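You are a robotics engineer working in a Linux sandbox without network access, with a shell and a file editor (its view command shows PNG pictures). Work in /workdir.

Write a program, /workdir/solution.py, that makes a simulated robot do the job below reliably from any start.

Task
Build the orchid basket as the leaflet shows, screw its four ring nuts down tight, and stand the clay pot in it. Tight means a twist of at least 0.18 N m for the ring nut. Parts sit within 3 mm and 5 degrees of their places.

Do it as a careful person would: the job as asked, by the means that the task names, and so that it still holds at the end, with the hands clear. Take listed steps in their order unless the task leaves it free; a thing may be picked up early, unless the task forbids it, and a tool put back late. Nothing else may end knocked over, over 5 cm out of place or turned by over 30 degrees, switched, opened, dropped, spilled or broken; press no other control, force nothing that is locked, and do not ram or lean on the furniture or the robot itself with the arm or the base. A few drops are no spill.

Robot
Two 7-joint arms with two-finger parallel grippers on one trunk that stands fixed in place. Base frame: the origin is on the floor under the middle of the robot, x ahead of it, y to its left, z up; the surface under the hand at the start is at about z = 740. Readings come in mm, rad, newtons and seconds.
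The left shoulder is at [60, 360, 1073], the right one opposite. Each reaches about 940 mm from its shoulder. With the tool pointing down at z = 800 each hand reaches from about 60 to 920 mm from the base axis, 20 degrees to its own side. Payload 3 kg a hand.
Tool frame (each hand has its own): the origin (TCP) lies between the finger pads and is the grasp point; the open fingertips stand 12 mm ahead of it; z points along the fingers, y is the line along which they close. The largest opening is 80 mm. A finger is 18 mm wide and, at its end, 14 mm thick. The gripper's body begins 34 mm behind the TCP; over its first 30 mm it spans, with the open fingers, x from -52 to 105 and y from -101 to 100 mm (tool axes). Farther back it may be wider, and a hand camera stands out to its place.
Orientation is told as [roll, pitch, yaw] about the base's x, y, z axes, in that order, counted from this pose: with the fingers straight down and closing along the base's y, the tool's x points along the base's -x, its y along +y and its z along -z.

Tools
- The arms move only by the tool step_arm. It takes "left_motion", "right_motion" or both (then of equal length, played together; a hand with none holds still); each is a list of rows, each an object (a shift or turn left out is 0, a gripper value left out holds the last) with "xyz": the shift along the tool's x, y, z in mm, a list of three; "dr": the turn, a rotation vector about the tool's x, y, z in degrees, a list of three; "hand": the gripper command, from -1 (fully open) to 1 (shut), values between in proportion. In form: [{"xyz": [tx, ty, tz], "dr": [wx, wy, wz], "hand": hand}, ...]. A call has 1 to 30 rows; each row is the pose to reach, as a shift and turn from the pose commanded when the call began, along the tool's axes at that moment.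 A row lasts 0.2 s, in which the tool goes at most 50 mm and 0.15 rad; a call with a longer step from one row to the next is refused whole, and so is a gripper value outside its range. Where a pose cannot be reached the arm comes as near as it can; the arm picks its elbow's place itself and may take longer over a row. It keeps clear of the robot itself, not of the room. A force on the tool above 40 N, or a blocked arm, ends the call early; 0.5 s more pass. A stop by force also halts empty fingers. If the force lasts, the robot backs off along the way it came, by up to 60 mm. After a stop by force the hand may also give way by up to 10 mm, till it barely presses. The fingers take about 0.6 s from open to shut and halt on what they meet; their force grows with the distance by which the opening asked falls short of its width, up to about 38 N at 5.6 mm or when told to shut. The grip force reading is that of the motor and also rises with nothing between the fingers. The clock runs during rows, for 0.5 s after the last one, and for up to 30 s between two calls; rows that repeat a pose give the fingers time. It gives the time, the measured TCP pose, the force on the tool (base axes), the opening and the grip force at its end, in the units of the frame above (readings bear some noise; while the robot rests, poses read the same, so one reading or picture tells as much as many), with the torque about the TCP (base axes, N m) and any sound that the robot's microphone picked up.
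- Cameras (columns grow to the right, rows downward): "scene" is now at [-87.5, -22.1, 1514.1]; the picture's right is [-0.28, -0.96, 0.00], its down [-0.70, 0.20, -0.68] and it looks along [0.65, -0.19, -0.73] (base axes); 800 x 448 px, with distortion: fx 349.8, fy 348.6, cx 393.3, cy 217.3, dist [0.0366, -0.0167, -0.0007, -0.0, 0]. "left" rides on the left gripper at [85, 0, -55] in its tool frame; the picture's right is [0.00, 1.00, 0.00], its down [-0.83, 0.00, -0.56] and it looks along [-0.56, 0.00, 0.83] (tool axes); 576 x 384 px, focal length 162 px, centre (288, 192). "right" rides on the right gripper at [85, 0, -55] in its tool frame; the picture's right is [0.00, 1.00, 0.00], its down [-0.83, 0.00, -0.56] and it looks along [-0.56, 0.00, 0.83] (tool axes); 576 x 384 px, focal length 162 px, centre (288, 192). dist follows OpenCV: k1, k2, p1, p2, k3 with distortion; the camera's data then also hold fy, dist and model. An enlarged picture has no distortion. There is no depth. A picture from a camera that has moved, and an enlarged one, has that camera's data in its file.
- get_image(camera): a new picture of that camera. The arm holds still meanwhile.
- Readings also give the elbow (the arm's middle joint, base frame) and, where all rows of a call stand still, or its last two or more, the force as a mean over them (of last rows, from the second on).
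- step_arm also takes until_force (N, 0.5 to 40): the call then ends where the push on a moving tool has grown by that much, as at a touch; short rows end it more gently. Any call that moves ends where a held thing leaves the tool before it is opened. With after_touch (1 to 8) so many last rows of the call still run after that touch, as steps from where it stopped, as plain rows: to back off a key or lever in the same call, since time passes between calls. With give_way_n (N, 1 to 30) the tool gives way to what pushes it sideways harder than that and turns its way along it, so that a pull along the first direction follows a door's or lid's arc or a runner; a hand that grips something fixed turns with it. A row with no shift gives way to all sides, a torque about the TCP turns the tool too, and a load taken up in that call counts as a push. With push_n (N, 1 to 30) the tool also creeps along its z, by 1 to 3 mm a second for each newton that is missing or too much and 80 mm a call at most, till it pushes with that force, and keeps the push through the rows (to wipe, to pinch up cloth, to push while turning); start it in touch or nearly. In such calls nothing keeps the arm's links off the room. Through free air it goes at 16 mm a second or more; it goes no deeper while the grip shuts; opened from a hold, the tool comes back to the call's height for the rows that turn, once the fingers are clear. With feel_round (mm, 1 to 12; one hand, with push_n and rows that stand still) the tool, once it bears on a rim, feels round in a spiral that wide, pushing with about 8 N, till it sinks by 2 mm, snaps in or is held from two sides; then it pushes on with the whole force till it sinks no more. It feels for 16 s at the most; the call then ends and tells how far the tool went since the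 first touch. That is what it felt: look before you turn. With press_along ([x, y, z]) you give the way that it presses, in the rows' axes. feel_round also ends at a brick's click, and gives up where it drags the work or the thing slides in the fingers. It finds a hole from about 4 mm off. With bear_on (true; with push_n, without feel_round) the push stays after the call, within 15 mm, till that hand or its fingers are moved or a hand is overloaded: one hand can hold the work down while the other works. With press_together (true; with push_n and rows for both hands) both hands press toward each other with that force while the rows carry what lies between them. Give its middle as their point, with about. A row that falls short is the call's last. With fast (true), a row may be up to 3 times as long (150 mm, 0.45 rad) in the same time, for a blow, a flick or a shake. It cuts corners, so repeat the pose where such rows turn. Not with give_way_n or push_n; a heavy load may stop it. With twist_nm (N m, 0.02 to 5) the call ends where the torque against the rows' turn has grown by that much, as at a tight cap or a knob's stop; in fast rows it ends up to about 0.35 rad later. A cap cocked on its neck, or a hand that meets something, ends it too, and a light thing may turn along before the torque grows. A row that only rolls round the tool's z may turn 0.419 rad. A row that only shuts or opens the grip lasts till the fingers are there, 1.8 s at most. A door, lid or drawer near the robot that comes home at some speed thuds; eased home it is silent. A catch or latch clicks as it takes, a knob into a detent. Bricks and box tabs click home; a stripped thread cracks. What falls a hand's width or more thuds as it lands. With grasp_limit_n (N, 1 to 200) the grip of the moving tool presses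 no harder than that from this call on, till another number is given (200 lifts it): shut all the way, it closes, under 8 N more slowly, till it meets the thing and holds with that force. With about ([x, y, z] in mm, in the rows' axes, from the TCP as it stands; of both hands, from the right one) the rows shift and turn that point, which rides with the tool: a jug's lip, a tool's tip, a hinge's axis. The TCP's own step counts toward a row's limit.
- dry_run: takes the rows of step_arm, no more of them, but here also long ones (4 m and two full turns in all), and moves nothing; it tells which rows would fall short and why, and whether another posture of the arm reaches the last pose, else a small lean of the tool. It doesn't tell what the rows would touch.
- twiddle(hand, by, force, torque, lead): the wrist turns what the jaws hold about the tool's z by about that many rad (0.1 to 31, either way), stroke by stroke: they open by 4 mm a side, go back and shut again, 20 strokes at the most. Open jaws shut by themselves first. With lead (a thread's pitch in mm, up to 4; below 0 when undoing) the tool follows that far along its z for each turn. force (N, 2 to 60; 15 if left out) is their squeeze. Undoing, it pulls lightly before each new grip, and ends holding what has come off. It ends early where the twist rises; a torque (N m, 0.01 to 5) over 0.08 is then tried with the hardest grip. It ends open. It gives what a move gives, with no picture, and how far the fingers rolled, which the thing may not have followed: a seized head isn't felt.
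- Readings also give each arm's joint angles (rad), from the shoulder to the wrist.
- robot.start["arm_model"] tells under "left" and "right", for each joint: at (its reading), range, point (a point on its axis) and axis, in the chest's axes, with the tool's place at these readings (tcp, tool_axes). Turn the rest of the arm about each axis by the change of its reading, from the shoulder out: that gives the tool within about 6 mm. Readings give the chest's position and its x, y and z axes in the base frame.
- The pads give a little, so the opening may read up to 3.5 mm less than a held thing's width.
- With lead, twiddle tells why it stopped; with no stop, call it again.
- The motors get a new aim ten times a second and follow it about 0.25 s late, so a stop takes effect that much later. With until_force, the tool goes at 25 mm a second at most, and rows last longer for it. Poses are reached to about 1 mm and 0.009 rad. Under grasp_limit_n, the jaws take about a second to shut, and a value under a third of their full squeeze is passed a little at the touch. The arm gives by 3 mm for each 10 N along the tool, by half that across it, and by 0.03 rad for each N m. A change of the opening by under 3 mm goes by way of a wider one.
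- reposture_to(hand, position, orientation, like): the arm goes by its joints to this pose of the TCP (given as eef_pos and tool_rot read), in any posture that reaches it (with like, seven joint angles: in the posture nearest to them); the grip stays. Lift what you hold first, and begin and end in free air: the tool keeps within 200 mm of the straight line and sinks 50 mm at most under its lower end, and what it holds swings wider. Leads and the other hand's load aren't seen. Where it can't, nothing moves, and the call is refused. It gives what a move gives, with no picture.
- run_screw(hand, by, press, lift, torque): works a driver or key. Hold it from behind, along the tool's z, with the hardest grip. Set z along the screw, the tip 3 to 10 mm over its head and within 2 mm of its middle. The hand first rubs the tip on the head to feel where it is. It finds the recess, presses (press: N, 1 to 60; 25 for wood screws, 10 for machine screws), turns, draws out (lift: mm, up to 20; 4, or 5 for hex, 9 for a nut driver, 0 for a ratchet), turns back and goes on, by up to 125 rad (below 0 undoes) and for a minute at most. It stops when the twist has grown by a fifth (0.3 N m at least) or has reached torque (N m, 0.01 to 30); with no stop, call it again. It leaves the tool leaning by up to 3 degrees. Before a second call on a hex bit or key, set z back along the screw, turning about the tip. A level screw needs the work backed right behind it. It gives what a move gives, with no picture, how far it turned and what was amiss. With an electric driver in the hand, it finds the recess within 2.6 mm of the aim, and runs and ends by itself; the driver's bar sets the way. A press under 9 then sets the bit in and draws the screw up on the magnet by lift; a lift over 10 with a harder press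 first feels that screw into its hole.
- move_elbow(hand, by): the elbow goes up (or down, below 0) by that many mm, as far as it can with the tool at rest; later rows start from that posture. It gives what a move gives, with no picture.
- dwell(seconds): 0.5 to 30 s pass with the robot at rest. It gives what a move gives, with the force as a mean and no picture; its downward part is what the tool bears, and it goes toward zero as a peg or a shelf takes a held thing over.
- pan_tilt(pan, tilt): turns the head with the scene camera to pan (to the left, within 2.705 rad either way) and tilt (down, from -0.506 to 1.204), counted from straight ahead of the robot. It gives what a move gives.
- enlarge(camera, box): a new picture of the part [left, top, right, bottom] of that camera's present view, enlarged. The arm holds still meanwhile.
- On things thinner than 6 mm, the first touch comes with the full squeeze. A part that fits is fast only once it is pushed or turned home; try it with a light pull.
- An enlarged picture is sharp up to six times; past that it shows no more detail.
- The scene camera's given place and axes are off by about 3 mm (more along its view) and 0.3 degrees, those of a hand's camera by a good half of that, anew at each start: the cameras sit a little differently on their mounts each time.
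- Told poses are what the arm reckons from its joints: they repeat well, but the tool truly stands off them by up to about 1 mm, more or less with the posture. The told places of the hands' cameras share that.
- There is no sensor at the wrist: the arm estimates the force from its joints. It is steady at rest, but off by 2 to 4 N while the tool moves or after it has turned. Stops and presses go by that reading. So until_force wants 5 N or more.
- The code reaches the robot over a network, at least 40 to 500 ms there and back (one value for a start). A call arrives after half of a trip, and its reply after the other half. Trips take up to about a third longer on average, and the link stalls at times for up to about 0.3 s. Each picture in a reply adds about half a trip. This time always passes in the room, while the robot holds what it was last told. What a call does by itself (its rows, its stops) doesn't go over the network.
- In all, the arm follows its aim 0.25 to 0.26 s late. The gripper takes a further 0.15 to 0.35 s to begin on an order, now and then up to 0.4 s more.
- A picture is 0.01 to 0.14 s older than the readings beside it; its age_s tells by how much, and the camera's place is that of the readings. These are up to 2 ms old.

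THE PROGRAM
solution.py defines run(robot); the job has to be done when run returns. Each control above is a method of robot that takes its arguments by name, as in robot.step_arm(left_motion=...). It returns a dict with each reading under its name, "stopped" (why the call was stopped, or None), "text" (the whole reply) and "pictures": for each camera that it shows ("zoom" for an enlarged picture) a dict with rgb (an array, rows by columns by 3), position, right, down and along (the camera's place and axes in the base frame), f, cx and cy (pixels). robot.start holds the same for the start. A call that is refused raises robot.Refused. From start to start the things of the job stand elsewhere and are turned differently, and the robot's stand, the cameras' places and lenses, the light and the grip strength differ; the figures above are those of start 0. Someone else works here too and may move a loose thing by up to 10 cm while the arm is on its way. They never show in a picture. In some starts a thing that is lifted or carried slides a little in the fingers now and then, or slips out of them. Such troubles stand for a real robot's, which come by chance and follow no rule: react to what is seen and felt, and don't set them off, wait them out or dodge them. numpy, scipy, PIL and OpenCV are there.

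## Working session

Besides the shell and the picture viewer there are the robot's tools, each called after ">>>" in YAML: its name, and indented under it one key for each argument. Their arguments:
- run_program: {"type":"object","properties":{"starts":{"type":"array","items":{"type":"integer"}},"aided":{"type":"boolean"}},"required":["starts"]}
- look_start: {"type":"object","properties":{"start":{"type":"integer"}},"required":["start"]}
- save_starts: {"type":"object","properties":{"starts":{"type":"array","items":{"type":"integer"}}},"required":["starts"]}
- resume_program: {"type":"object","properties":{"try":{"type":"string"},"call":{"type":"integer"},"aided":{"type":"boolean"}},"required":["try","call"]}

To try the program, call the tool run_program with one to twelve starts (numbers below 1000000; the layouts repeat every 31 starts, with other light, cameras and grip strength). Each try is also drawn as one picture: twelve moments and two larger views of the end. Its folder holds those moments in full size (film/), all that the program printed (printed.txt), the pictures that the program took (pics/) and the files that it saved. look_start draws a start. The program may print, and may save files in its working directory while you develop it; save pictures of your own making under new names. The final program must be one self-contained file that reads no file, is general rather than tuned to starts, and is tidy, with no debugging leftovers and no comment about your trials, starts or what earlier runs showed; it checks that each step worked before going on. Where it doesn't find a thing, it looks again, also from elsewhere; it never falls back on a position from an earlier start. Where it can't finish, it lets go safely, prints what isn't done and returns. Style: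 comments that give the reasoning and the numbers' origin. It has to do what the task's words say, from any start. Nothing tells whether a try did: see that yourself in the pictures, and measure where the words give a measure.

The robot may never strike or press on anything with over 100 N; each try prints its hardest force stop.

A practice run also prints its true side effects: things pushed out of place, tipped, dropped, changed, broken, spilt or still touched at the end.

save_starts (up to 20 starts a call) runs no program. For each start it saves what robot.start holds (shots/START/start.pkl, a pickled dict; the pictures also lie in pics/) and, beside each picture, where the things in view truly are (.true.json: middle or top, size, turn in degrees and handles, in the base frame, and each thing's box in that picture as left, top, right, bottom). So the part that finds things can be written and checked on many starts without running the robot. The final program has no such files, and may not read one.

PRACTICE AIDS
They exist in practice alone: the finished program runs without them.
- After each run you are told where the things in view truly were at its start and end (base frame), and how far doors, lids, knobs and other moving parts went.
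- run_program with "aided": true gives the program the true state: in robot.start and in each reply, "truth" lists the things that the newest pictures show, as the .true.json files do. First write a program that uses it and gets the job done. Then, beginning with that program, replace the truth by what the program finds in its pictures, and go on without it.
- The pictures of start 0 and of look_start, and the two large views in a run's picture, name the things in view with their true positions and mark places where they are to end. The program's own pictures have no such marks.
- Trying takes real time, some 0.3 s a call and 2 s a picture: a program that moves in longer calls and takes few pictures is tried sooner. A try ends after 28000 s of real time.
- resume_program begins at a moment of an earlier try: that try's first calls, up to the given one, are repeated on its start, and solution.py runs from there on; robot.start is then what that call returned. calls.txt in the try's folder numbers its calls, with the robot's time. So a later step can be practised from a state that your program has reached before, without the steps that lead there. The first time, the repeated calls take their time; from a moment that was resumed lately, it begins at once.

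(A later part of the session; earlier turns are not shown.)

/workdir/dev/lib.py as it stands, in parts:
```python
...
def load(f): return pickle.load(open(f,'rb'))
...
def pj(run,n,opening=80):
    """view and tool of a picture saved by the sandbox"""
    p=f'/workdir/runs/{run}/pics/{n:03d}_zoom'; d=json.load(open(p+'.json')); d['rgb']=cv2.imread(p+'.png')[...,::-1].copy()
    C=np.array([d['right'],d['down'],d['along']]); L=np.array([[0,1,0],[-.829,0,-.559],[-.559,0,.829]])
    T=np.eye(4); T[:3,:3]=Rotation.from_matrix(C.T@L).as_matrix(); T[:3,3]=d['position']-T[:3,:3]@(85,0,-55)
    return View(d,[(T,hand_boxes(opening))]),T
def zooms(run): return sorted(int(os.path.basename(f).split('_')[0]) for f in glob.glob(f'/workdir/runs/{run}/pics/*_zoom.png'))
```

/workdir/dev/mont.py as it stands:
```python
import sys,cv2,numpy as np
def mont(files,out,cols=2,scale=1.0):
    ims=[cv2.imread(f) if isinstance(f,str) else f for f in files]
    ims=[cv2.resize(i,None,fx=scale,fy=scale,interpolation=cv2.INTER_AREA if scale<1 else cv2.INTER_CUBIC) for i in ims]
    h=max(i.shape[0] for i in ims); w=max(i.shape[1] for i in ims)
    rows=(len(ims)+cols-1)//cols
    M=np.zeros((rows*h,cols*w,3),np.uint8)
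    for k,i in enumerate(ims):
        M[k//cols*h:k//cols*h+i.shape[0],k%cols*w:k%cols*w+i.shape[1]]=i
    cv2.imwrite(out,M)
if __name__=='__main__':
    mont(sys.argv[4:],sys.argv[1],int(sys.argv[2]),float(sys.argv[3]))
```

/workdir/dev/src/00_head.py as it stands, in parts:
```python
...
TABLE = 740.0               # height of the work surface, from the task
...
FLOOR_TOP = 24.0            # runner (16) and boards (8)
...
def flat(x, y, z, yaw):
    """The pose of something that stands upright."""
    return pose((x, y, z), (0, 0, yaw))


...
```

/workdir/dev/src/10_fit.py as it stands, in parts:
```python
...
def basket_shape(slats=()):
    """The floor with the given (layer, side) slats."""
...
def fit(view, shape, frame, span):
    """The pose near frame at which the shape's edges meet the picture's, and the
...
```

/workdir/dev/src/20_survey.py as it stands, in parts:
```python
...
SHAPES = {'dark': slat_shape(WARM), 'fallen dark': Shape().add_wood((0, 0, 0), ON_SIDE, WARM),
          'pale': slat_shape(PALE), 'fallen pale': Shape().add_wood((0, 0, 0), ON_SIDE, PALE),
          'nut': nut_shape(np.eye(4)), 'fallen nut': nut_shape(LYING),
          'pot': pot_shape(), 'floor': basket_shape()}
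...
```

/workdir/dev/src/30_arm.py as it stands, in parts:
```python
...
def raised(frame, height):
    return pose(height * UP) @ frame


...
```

View /workdir/v/a.png

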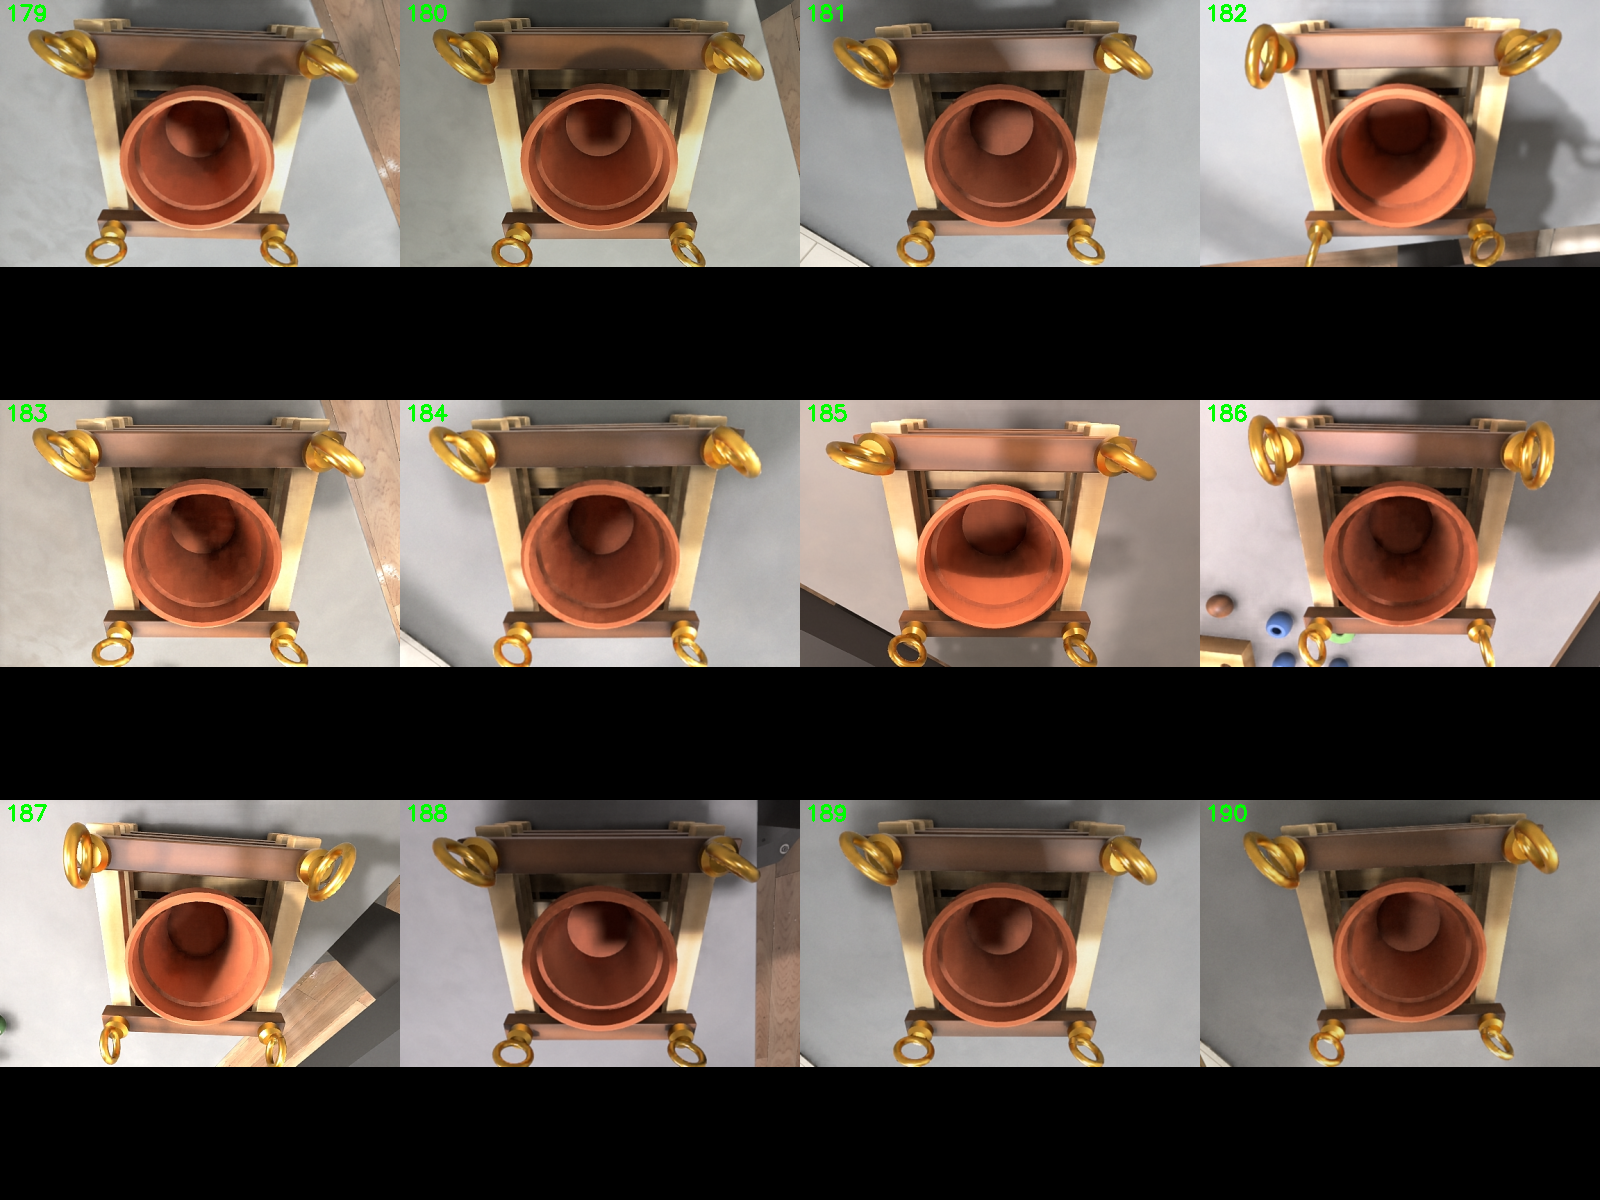

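```bash
cd /workdir/dev; export OMP_NUM_THREADS=1 OPENBLAS_NUM_THREADS=1; cat > t_pot.py <<'E'
from lib import *
tr={179:((460,118,-127),(459,119),[(553,130),(472,26),(448,211),(368,106)]),
180:((434,19,58),(435,19),[(414,110),(525,40),(455,-72),(343,-1)]),
181:((532,-95,-131),(531,-95),[(439,-101),(625,-89),(526,-2),(538,-188)]),
182:((453,15,173),(452,15),[(380,-42),(396,89),(527,73),(511,-58)]),
183:((459,124,-123),(457,123),[(550,144),(439,215),(368,104),(479,33)]),
184:((587,-23,-122),(586,-24),[(566,68),(678,-2),(607,-114),(496,-44)]),
185:((436,-9,-140),(435,-8),[(428,-102),(529,-17),(443,84),(342,-2)]),
186:((478,93,98),(478,93),[(422,18),(403,149),(534,168),(553,37)]),
187:((472,89,119),(472,88),[(561,63),(446,-1),(498,178),(382,115)]),
188:((428,17,-107),(428,16),[(472,-65),(384,99),(346,-27),(510,61)]),
189:((499,1,-115),(499,-1),[(412,-31),(587,33),(531,-87),(467,88)]),
190:((501,-65,-112),(499,-66),[(537,-151),(415,-101),(464,21),(586,-28)])}
slats=[(a,s) for a in range(5) for s in (-1,1)]
for n,(b,p,nuts) in tr.items():
    run=f'039_start{n}'; v,T=pj(run,zooms(run)[-1],24)
    mid=np.mean(nuts+[b[:2]],0); B=flat(*mid,TABLE,math.radians(b[2]))
    v.screens=v.screens+[(raised(B,FLOOR_TOP),SHAPES['pot'].boxes)]
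    f,q=fit(v,basket_shape(slats),B,(12,12,6,0,0,.09)); dz=f[2,3]-TABLE
    v.eye=v.eye-(f-B)[:3,3]
    f,q=fit(v,basket_shape(slats),B,(12,12,0,0,0,.09)); v.screens.pop()
    g,q2=fit(v,SHAPES['pot'],raised(f,FLOOR_TOP),(12,12,0,0,0,0))
    m=(g-f)[:2,3]; t=p-mid; R=T[:2,:2]
    print(n,'dz %.1f'%dz,'meas',m,'%.1f'%np.hypot(*m),'true',t,'%.1f'%np.hypot(*t),'| tool axes: meas',m@R,'true',t@R,'q %.2f %.2f'%(q,q2))
E
python t_pot.py; cat src/35_grasps.py | sed -n 60,136p
```

```text
179 dz 0.4 meas [-1.12  0.23] 1.1 true [-1.2  0.8] 1.4 | tool axes: meas [0.47 1.04] true [0.05 1.44] q 0.64 0.68
180 dz 0.1 meas [ 0.4  -0.75] 0.9 true [ 0.8 -0.2] 0.8 | tool axes: meas [ 0.43 -0.74] true [-0.25 -0.78] q 0.70 0.76
181 dz -2.9 meas [-1.08  0.18] 1.1 true [-1.  0.] 1.0 | tool axes: meas [0.59 0.92] true [0.67 0.74] q 0.67 0.69
182 dz -2.1 meas [-0.65 -0.35] 0.7 true [-1.4 -0.4] 1.5 | tool axes: meas [-0.6   0.44] true [-1.33  0.59] q 0.62 0.70
183 dz -1.5 meas [-1.17 -1.35] 1.8 true [-2. -1.] 2.2 | tool axes: meas [1.77 0.27] true [1.92 1.15] q 0.70 0.70
184 dz 0.8 meas [-0.63 -0.74] 1.0 true [-0.8 -1. ] 1.3 | tool axes: meas [0.96 0.13] true [1.27 0.13] q 0.66 0.69
185 dz -1.4 meas [0.16 1.04] 1.1 true [-0.6  1.2] 1.3 | tool axes: meas [ 0.8  -0.69] true [ 0.33 -1.3 ] q 0.67 0.71
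186 dz -2.6 meas [0.11 0.02] 0.1 true [0. 0.] 0.0 | tool axes: meas [-0.01 -0.11] true [0. 0.] q 0.67 0.69
187 dz -3.0 meas [ 0.31 -1.02] 1.1 true [ 0.2 -0.8] 0.8 | tool axes: meas [1.03 0.28] true [0.78 0.26] q 0.71 0.72
188 dz -1.6 meas [ 0.14 -1.14] 1.2 true [ 0. -1.] 1.0 | tool axes: meas [ 1.05 -0.47] true [ 0.96 -0.29] q 0.66 0.76
189 dz -4.3 meas [ 0.17 -1.53] 1.5 true [-0.2 -1.8] 1.8 | tool axes: meas [ 1.32 -0.79] true [ 1.72 -0.56] q 0.66 0.76
190 dz -1.7 meas [-1.95 -1.89] 2.7 true [-1.6 -1.2] 2.0 | tool axes: meas [2.52 0.99] true [1.75 0.96] q 0.60 0.70


def slat_rollers():
    """To roll a slat back off its side, the fingertips bear on 3.5 mm of its leading edge.
    There must be room for them to go on by 30 mm, and for the slat to fall."""
    grasps = []
    for along, side, flip in itertools.product((0, -30, 30), (-1, 1), FLIPS):
        grasp = Grasp(abs(along) / 20, (along, side * (SLAT[2] - 3.5 + 9), SLAT[1] + 12),
                      flip + math.pi / 2, 0)
        grasp.across = side
        grasp.solids += placed(pose((0, side * 30, -5)), grasp.solids) \
            + [(pose((0, side * 22, 0)), (83, 12, 6))]
        grasps.append(grasp)
    return grasps


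def nut_grasps():
    """The pads lie flat on the ring.  From up to 0.5 rad askew they turn it into line;
    from further they may pinch it on edge, which will do to set it down elsewhere."""
    def grasp(flip, twist, pitch=0):
        return Grasp(4 * abs(twist) + 8 * abs(pitch), (0, 0, RING_AT + 1.5), flip,
                     24 + 18 * abs(math.sin(twist)), pitch, twist=twist)
    direct = [grasp(*choice) for choice in itertools.product(FLIPS, np.linspace(-0.5, 0.5, 5))]
    other = [grasp(*choice) for choice in itertools.product(
        FLIPS, np.linspace(-1.5, 1.5, 17), PITCHES)]
    return direct, other


def fallen_nut_grasps():
    """A fallen nut is pinched by its ring's edges, with the fingertips 1 mm over the table.
    To stand it up, the hand first leans over the ring as far as its camera allows."""
    def grasp(heading, pitch):
        return Grasp(8 * abs(pitch) + 4 * abs(math.sin(heading)), (0, 0, 1 + tip_depth(pitch)),
                     heading, 42, pitch)
    return [grasp(math.pi, -SWING_FROM)], [
        grasp(flip + turn, pitch) for flip in FLIPS for turn in (0, -0.3, 0.3, -0.6, 0.6) for pitch in PITCHES]


def pot_grasp(around, flip, roll=0, pitch=0):
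    """The pot is wider than the hand opens, so it is held by its wall, just under the
    rim.  A hand that leans out from the pot tips it up off the table as it shuts."""
    point = (-47.5 * math.sin(around), 47.5 * math.cos(around), POT_HEIGHT - 6)
    return Grasp(20 * roll + 12 * abs(pitch), point, around + flip, 24, pitch,
                 roll=-roll * math.cos(flip))


def pot_grasps():
    choices = list(itertools.product(np.arange(24) * math.pi / 12, FLIPS, (0, 0.12, 0.24)))
    return ([pot_grasp(*choice) for choice in choices],
            [pot_grasp(*choice, pitch) for choice in choices for pitch in PITCHES[1::2]])


def floor_grasps():
    """The floor hangs level from one rod if the fingers close along its diagonal."""
    return [Grasp(0, rod + (ROD_TOP - 25) * UP, math.atan2(rod[1], rod[0]) + flip + math.pi / 2, 24)
            for rod in RODS for flip in FLIPS]


@functools.lru_cache(maxsize=None)
def grasps_for(kind):
    """A kind's grasps by their use: 'direct' ones put it on the basket, or right it if it
    has fallen; 'other' ones will do to set it down elsewhere, and a 'press' to draw it along."""
    if Part(kind, None).is_slat():
        direct, other = slat_grasps(RESTING[kind])
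        uses = [direct if kind in LAYERS else slat_rollers(), other,
                presses((0, -22, 22, -44, 44, -66, 66), (-3.5, 3.5), RESTING[kind])]
    elif kind == 'fallen nut':
        uses = [*fallen_nut_grasps(), presses([5], [0], 9)]
    elif kind == 'floor':
        uses = [[], floor_grasps(), []]
    else:
        uses = [*(nut_grasps() if kind == 'nut' else pot_grasps()), []]
    own = Part(kind, np.eye(4)).solids() + [(pose(-(RESTING[kind] + 50) * UP), (500, 500, 50))]
    return {use: [grasp for grasp in grasps if clearance(grasp.solids[FINGERS:], own) > 0]
            for use, grasps in zip(('direct', 'other', 'press'), uses)}
```

```bash
cd /workdir/dev; export OMP_NUM_THREADS=1 OPENBLAS_NUM_THREADS=1; cat > t_ev.py <<'E'
from lib import *
import re
for n in (179,180,185,186,188,189,190):
    run=f'039_start{n}'; calls=[l.split() for l in open(f'/workdir/runs/{run}/calls.txt')]
    ts=[c[1] for c in calls if c[3]=='enlarge']; cs=[c[0] for c in calls if c[3]=='enlarge']; zs=zooms(run)
    out=[]
    for k,z in enumerate(zs):
        d=json.load(open(f'/workdir/runs/{run}/pics/{z:03d}_zoom.json'))
        if d['position'][2]>1090 and abs(d['f']-299)<3: out.append((z,cs[k] if k<len(cs) else None,ts[k] if k<len(ts) else None))
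    print(n,len(zs),len(ts),out[4::4] , len(out))
E
python t_ev.py; cat /workdir/runs/039_start180/pics/$(ls /workdir/runs/039_start180/pics | grep zoom.json | head -1)
```

```text
179 161 161 [(40, '32', '61.9'), (78, '62', '117.8')] 12
180 174 174 [(467, '416', '761.9'), (550, '496', '925.4'), (590, '534', '1009.7'), (613, '556', '1058.8')] 20
185 164 164 [(527, '475', '912.4'), (563, '509', '990.9')] 12
186 159 159 [(323, '282', '530.6')] 8
188 161 161 [(375, '332', '638.8')] 8
189 163 163 [(499, '446', '859.7'), (540, '485', '949.2')] 12
190 162 162 [(806, '745', '1540.3')] 8
{"position": [480.1, -259.6, 1148.8], "right": [-0.0021, 1.0, -0.0011], "down": [0.9573, 0.0023, 0.2893], "along": [0.2893, -0.0004, -0.9573], "f": 299.2, "cx": 288.0, "cy": 304.6, "age_s": 0.043}
```

```bash
cd /workdir/dev; export OMP_NUM_THREADS=1 OPENBLAS_NUM_THREADS=1; cat > t_ev.py <<'E'
from lib import *
ev=[(179,40),(180,467),(180,550),(180,590),(180,613),(185,527),(188,375),(189,499)]
rows=[]
for n,z in ev:
    run=f'039_start{n}'; zs=zooms(run); k=zs.index(z); ims=[]
    for zz in (zs[k-1],zs[k],zs[k+2]):
        im=cv2.imread(f'/workdir/runs/{run}/pics/{zz:03d}_zoom.png'); s=260/max(im.shape[0],im.shape[1]/1.5); im=cv2.resize(im,None,fx=s,fy=s,interpolation=cv2.INTER_AREA)
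        c=np.zeros((260,390,3),np.uint8); c[:im.shape[0],:im.shape[1]]=im[:260,:390]; cv2.putText(c,f'{n} {zz}',(5,20),0,.6,(0,255,0),2); ims.append(c)
    rows.append(np.hstack(ims))
cv2.imwrite('/workdir/v/a.png',np.vstack(rows[:4])); cv2.imwrite('/workdir/v/b.png',np.vstack(rows[4:]))
E
python t_ev.py
```

```text
(no output)
```

View /workdir/v/a.png

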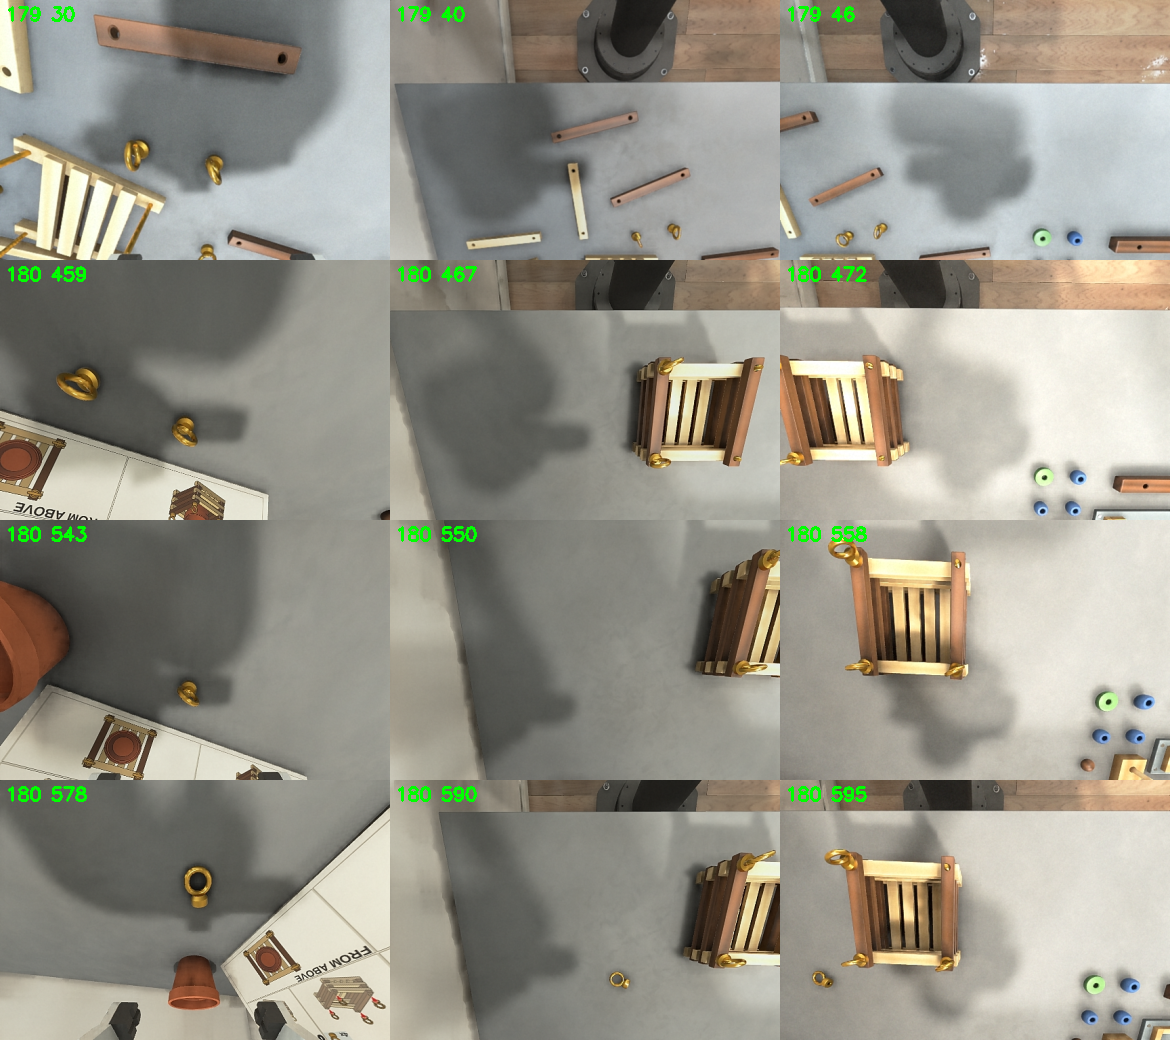

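View /workdir/v/b.png

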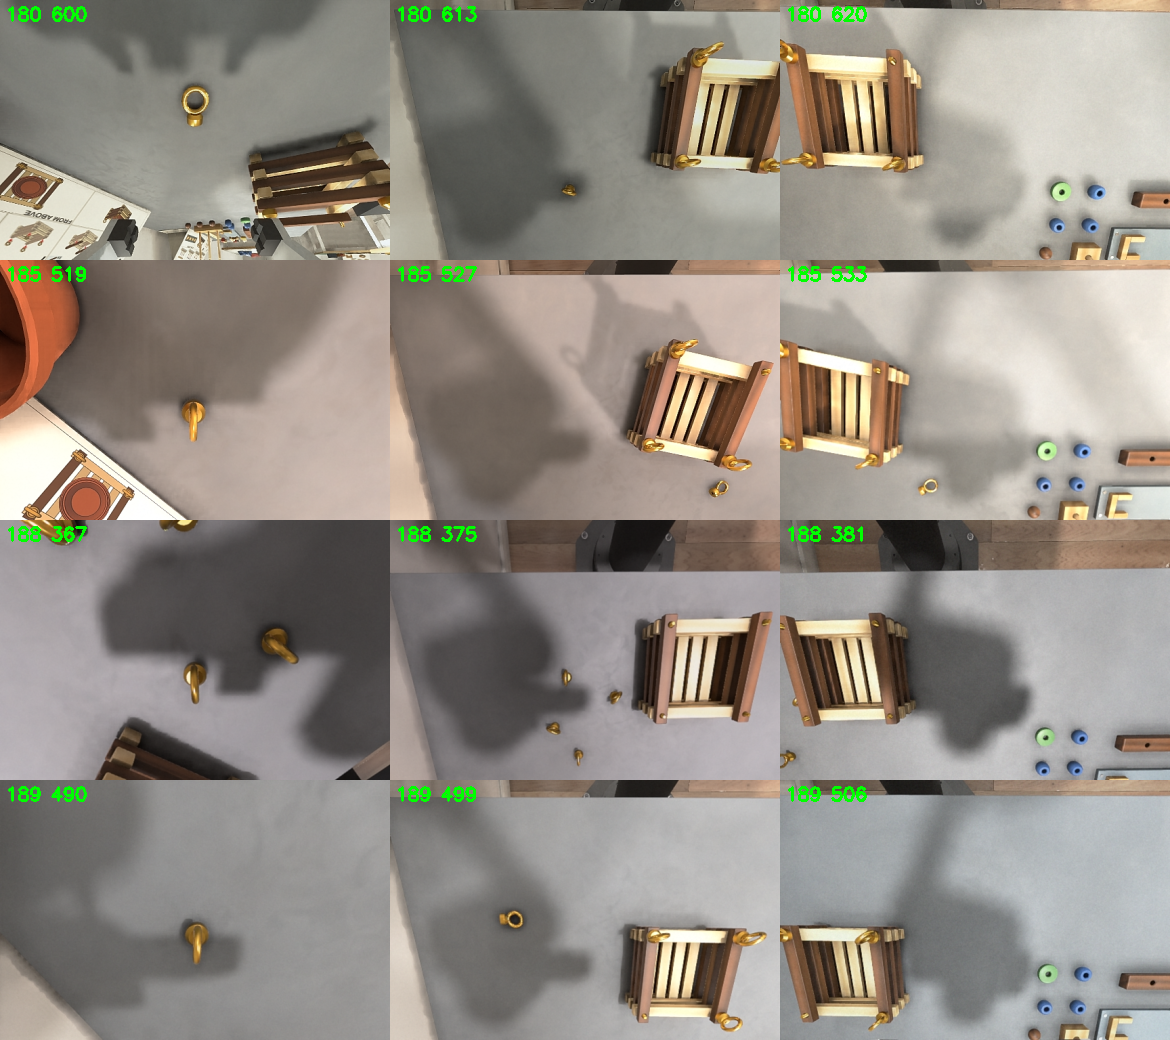

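```bash
cd /workdir/dev; cat tighttest.py; echo ------; cat build.sh; echo ------; cat hooks.py; echo ------; cat trace.py; echo -----; grep -n "def bear_down" -A22 src/30_arm.py; grep -h "TIGHT\|tight" /workdir/runs/035_start154/log.txt | tail -8 | cut -c1-220
```

```text
# ======== tightness test (development only)
_add_pot = Job.add_pot
def rel(job, rod):
    T = STATE['spy'].truth; tip = job.rod_tip(rod)
    if not any('nut' in t['name'] for t in T) or not any('basket' in t['name'] for t in T): return math.nan, math.nan
    n = min((t for t in T if 'nut' in t['name']), key=lambda t: math.hypot(*(np.array(t['centre'][:2]) - tip[:2])))
    b = next(t for t in T if 'basket' in t['name']); return n['yaw'] - b['yaw'], b['yaw']
def add_pot2(self):
    if not STATE.get('tested'):
        STATE['tested'] = True
        for rod in range(4):
            arm, _ = self.reach_ring(rod); a = rel(self, rod); arm.grip(0, 12); o = [arm.opening]
            for _ in range(3):
                arm.roll(0.07); o.append(arm.opening)
            arm.grip(CLEAR_OF_RING); arm.move(at_height(arm.aim, HOVER + 15), 80); self.basket_turn(arm, rod); b = rel(self, rod)
            log(STATE['spy'].n, 'TIGHT', rod, 'nut advanced', -wrap(b[0] - a[0], 360), 'basket turned', -wrap(b[1] - a[1], 360), o)
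    _add_pot(self)
Job.add_pot = add_pot2
------
# usage: build.sh [stop expression] [state pickle]
cd /workdir/dev; (cat src/*.py hooks.py; echo "STOP = '''$1'''"; echo "RESUME = '$( [ -n "$2" ] && python -c "import sys;print(open('$2','rb').read().hex())")'"; cat trace.py) > ../solution.py; python -m py_compile ../solution.py
------


# ======== development hooks
import pickle, time, traceback
np.set_printoptions(precision=1, suppress=True, linewidth=200)
def log(*a):
    with open('log.txt', 'a') as f: print(*a, file=f)
def short(T): return np.r_[T[:3, 3], np.degrees(Rotation.from_matrix(T[:3, :3]).as_euler('xyz'))].round(1)
class Spy:
    def __init__(s, robot):
        s.r, s.start, s.Refused, s.n, s.truth, s.last = robot, robot.start, robot.Refused, 0, robot.start.get('truth') or [], robot.start
        s.seen = {}; s._h = None
    def __getattr__(s, name):
        def call(**kw):
            s.n += 1
            r = getattr(s.r, name)(**kw)
            if r.get('truth'):
                s.truth = r['truth']
                if name == 'enlarge': s.seen.update({tuple(t['centre']): t for t in s.truth})
            side = 'left' if 'left_motion' in kw or kw.get('hand') == 'left' or kw.get('camera') == 'left' else 'right'
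            if name == 'enlarge':
                l = s.last
                pic = dict(r['pictures']['zoom']); pic['rgb'] = None
                pickle.dump(dict(pic=pic, png=cv2.imencode('.png', r['pictures']['zoom']['rgb'])[1], truth=r.get('truth'), pos=l[side + '_eef_pos'], rot=l[side + '_tool_rot'], opening=l[side + '_opening']), open(f'p{s.n}.pkl', 'wb'))
                with open('calls.log', 'a') as f: print(s.n, 'enlarge', side[0], kw['box'], file=f)
                return r
            s.last = r
            h = r.get('hardest press of base, trunk or arm so far')
            if h != getattr(s, '_h', None): s._h = h; log(s.n, 'HARDEST', h)
            extra = [l[:120] for l in r['text'].split('\n') if any(w in l for w in ('sound', 'hear', 'thud', 'crack', 'short', 'leant', 'touch '))] + ([r['text'][:500]] if 'feel_round' in kw else [])
            with open('calls.log', 'a') as f:
                print(s.n, r.get('clock'), name[:4], side[0], len(kw.get(side + '_motion', ())), {k[:2]: v for k, v in kw.items() if k in ('until_force', 'push_n', 'twist_nm')} or '', np.array(r[side + '_eef_pos']), np.degrees(r[side + '_tool_rot']).round(1), 'o', r[side + '_opening'], 'F', np.array(r[side + '_ft_force']), 'Tz', r[side + '_ft_torque'][2], (r['stopped'] or '')[:150], extra or '', file=f)
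            return r
        return call
------
_run, _fit = run, fit
STATE = {}
def fit(view, shape, frame, span):
    out = _fit(view, shape, frame, span)
    if not STATE.get('quiet'): STATE.setdefault('fits', []).append(out)
    return out
def near_truth(frame, word):
    T = [t for t in STATE['spy'].truth if word in t['name']]
    if not T: return ''
    t = min(T, key=lambda t: math.hypot(*(np.array(t['centre'][:2]) - frame[:2, 3])))
    return f"d{(frame[:3, 3] - t['centre']).round(1)} dyaw {wrap(math.degrees(yaw_of(frame)) - t['yaw'], 180):.1f} tilt {t.get('tilt')}"
WORD = dict(dark='dark', pale='pale', nut='nut', pot='pot', floor='basket')
def best(): 
    f = STATE.get('fits') or [(np.eye(4), 0)]; return max(f, key=lambda r: r[1])
def wrapm(cls, name, before=None, after=None):
    f = getattr(cls, name)
    def g(self, *a, **k):
        STATE['fits'] = []; t = time.time()
        if before: log(STATE['spy'].n, name, before(self, *a, **k))
        try: r = f(self, *a, **k)
        except Exception as e:
            if not getattr(e, 'seen', 0):
                e.seen = 1; log(STATE['spy'].n, '!!', name, repr(e)[:300], 'q', round(best()[1], 2), short(best()[0]))
                if not isinstance(e, Trouble): log(traceback.format_exc())
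            raise
        if after: log(STATE['spy'].n, '  ', name, after(self, r, *a, **k))
        return r
    setattr(cls, name, g)
for n in ('site_basket', 'calibrate', 'add_slat', 'check_slat', 'add_nut', 'run_down', 'tighten', 'add_pot', 'centre_pot', 'recover', 'finish'):
    def bef(s):
        pickle.dump(dict(scene=s.scene.__dict__ | {'parts': [(p.kind, p.frame) for p in s.scene.parts]}, errs=[a.camera_error for a in s.arms], job={k: v for k, v in s.__dict__.items() if k not in ('arms', 'scene', 'planner', 'refused', 'next_step')}), open(f"st{STATE['spy'].n}.pkl", 'wb'))
        return f"t={STATE['spy'].last.get('clock')} real {time.time() - STATE['t0']:.0f}"
    wrapm(Job, n, bef, (lambda s, r: [a.camera_error for a in s.arms]) if n == 'calibrate' else None)
wrapm(Hands, 'survey', lambda s: STATE['spy'].seen.clear() or '', lambda s, r: f'{s.scene.complete()} ' + str({k: len(s.scene.loose(k)) for k in SHAPES if s.scene.loose(k)}) + str([(p.kind, short(p.frame)[[0, 1, 5]].round().tolist()) for p in s.scene.parts if FALLEN in p.kind]) + f' basket {None if s.scene.basket is None else short(s.scene.basket)[[0, 1, 5]]} TRUE {odd()}')
wrapm(Hands, 'carry_out', lambda s, m: f"{m.arm.side[0]} {m.part.kind} {short(m.part.frame)[[0, 1, 5]]} o{m.grasp.opening:.0f} tilt {math.degrees(math.acos(min(1, -m.tool()[2, 2]))):.0f} {'' if m.spot is None else short(m.spot)[[0, 1, 5]]}")
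wrapm(Hands, 'look_round', None, lambda s, r, a, p: near_truth(p.frame, WORD[p.sort()]) + f" q {max([q for f, q in STATE['fits'] if gap(f, p.frame) < 3] + [0]):.2f}")
wrapm(Hands, 'find_held', None, lambda s, r, a, v: f"{short(a.held @ DOWN)} q {best()[1]:.2f} " + near_truth(a.tool @ a.held, WORD[a.part.sort()]))
wrapm(Job, 'look_at_basket', None, lambda s, r, *a: f"q {best()[1]:.2f} " + near_truth(s.scene.basket, 'basket'))
wrapm(Job, 'check_slat', None, lambda s, r: f"q {STATE['fits'][-1][1]:.2f} {short(inverse(s.scene.basket @ slat_place(*s.scene.slats[-1])) @ STATE['fits'][-1][0])}")
wrapm(Job, 'find_nut', None, lambda s, r, *a: f"q {best()[1]:.2f} z {r[1][2, 3]:.1f} " + near_truth(r[1], 'nut'))
wrapm(Job, 'turn_home', None, lambda s, r, a, *k: f"{r} open {a.opening} turned {s.turned[k[0]] / math.pi:.2f} F {a.force} z {a.tool[2, 3]}")
wrapm(Job, 'press_slat', None, lambda s, r: f"{r:.1f}")
wrapm(Job, 'centre_pot', None, lambda s, r: f"{s.centred} " + ' '.join(f"{(inverse(s.scene.basket) @ f)[:3, 3]} q{q:.2f}" for f, q in STATE['fits']))
wrapm(Job, 'basket_turn', None, lambda s, r, a, *k: f"{r:.3f} q {best()[1]:.2f} n {len(STATE['fits'])} " + near_truth(s.scene.basket, 'basket'))
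wrapm(Job, 'draw_basket', lambda s, pulls: f'{short(s.scene.basket)[[0, 1, 5]]} -> {[p[:2].round().tolist() for p in pulls[:3]]}')
wrapm(Hands, 'look_behind_basket', lambda s: '')
wrapm(Hands, 'roll_over', lambda s, m: '')
wrapm(Hands, 'stand_up', lambda s, a: f'open {a.opening}', lambda s, r, a: f'{short(a.tool @ DOWN)}')
_rep = Arm.reposture
def rep(s, j):
    q = s.joints; r = _rep(s, j); e = np.abs(j - s.joints).max()
    if e > 0.06: log(STATE['spy'].n, 'REPOSTURE', r, s.side, f'{e:.2f}', q.round(2).tolist(), j.round(2).tolist(), s.joints.round(2).tolist())
    return r
Arm.reposture = rep
_armrun = Arm.run
def armrun(s, poses, opening=None):
    p = s.linkage.follow(s.joints, poses); _armrun(s, poses, opening)
    J = STATE['job']; c = clearance(s.linkage.solids(s.joints), J.planner.room())
    if p and np.abs(p[-1] - s.joints).max() > 0.15 or c < -3: log(STATE['spy'].n, 'DRIFT', s.side, len(poses), p and p[-1].round(2).tolist(), s.joints.round(2).tolist(), f'room {c:.0f}')
Arm.run = armrun
def odd(): return [(t['name'][:4], t['centre'], t['yaw'], t.get('tilt')) for t in STATE['spy'].seen.values() if t.get('tilt')]
def run(robot):
    STATE['spy'], STATE['t0'] = Spy(robot), time.time()
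    job = Job(STATE['spy'])
    if RESUME:
        d = pickle.loads(bytes.fromhex(RESUME)); job.scene.__dict__.update(d['scene']); job.scene.parts = [Part(k, f) for k, f in job.scene.parts]; job.__dict__.update(d['job'])
        for a, e in zip(job.arms, d['errs']): a.camera_error = e
    STATE['job'] = job
    if STOP:
        nxt = job.next_step
        job.next_step = lambda: None if eval(STOP, {'job': job, 'n': STATE['spy'].n, 'S': job.scene}) else nxt()
    job.work()
    log('end real', round(time.time() - STATE['t0']))
-----
266:    def bear_down(self, force):
267-        """Aim deeper till the tool pushes with this force; 3 mm add about 7 N."""
268-        for _ in range(18):
269-            if self.force[2] > force:
270-                return
271-            self.strain([raised(self.aim, -3 if self.force[2] < force / 2 else -1.5)])
272-        raise Trouble(f'the {self.side} hand has nothing to bear on')
273-
274-    def grip(self, opening, force=200):
275-        """Open the fingers to a width; 0 shuts them, with full force unless told less."""
276-        self.play([{'hand': 1 - opening / 40}], grasp_limit_n=force)
277-
278-    def holds(self):
279-        """Whether the opening is that of the part which it has taken."""
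280-        least, most = GRIPPED[self.part.sort()] if self.part else (0, 0)
281-        return least < self.opening < most
282-
283-    def reposture(self, joints):
284-        """Swing the elbow, in steps so small that the tool hardly leaves its place.
285-        Tells whether the joints came to where they were wanted."""
286-        orientation = Rotation.from_matrix((self.aim @ DOWN)[:3, :3]).as_euler('xyz').tolist()
287-        count = math.ceil(np.abs(joints - self.joints).max() / 0.35)
288-        for like in np.linspace(self.joints, joints, count + 1)[1:]:
512 tighten t=1033.1 real 2278
571 tighten t=1097.0 real 2594
626 tighten t=1155.4 real 2849
677 tighten t=1209.3 real 3040
741 TIGHT 0 nut advanced 1.0 basket turned -0.0 [5.8, 6.1, 7.3, 8.5]
754 TIGHT 1 nut advanced -0.0 basket turned 1.0 [6.0, 6.0, 7.0, 7.8]
767 TIGHT 2 nut advanced -0.0 basket turned 1.0 [6.0, 6.1, 7.0, 7.7]
780 TIGHT 3 nut advanced -0.0 basket turned 1.0 [5.8, 6.1, 7.1, 8.0]
```

```bash
cd /workdir/dev; cp ../solution.py final_039.py; sh build.sh; cat tighttest.py >> ../solution.py; python -m py_compile ../solution.py
```

```text
(no output)
```

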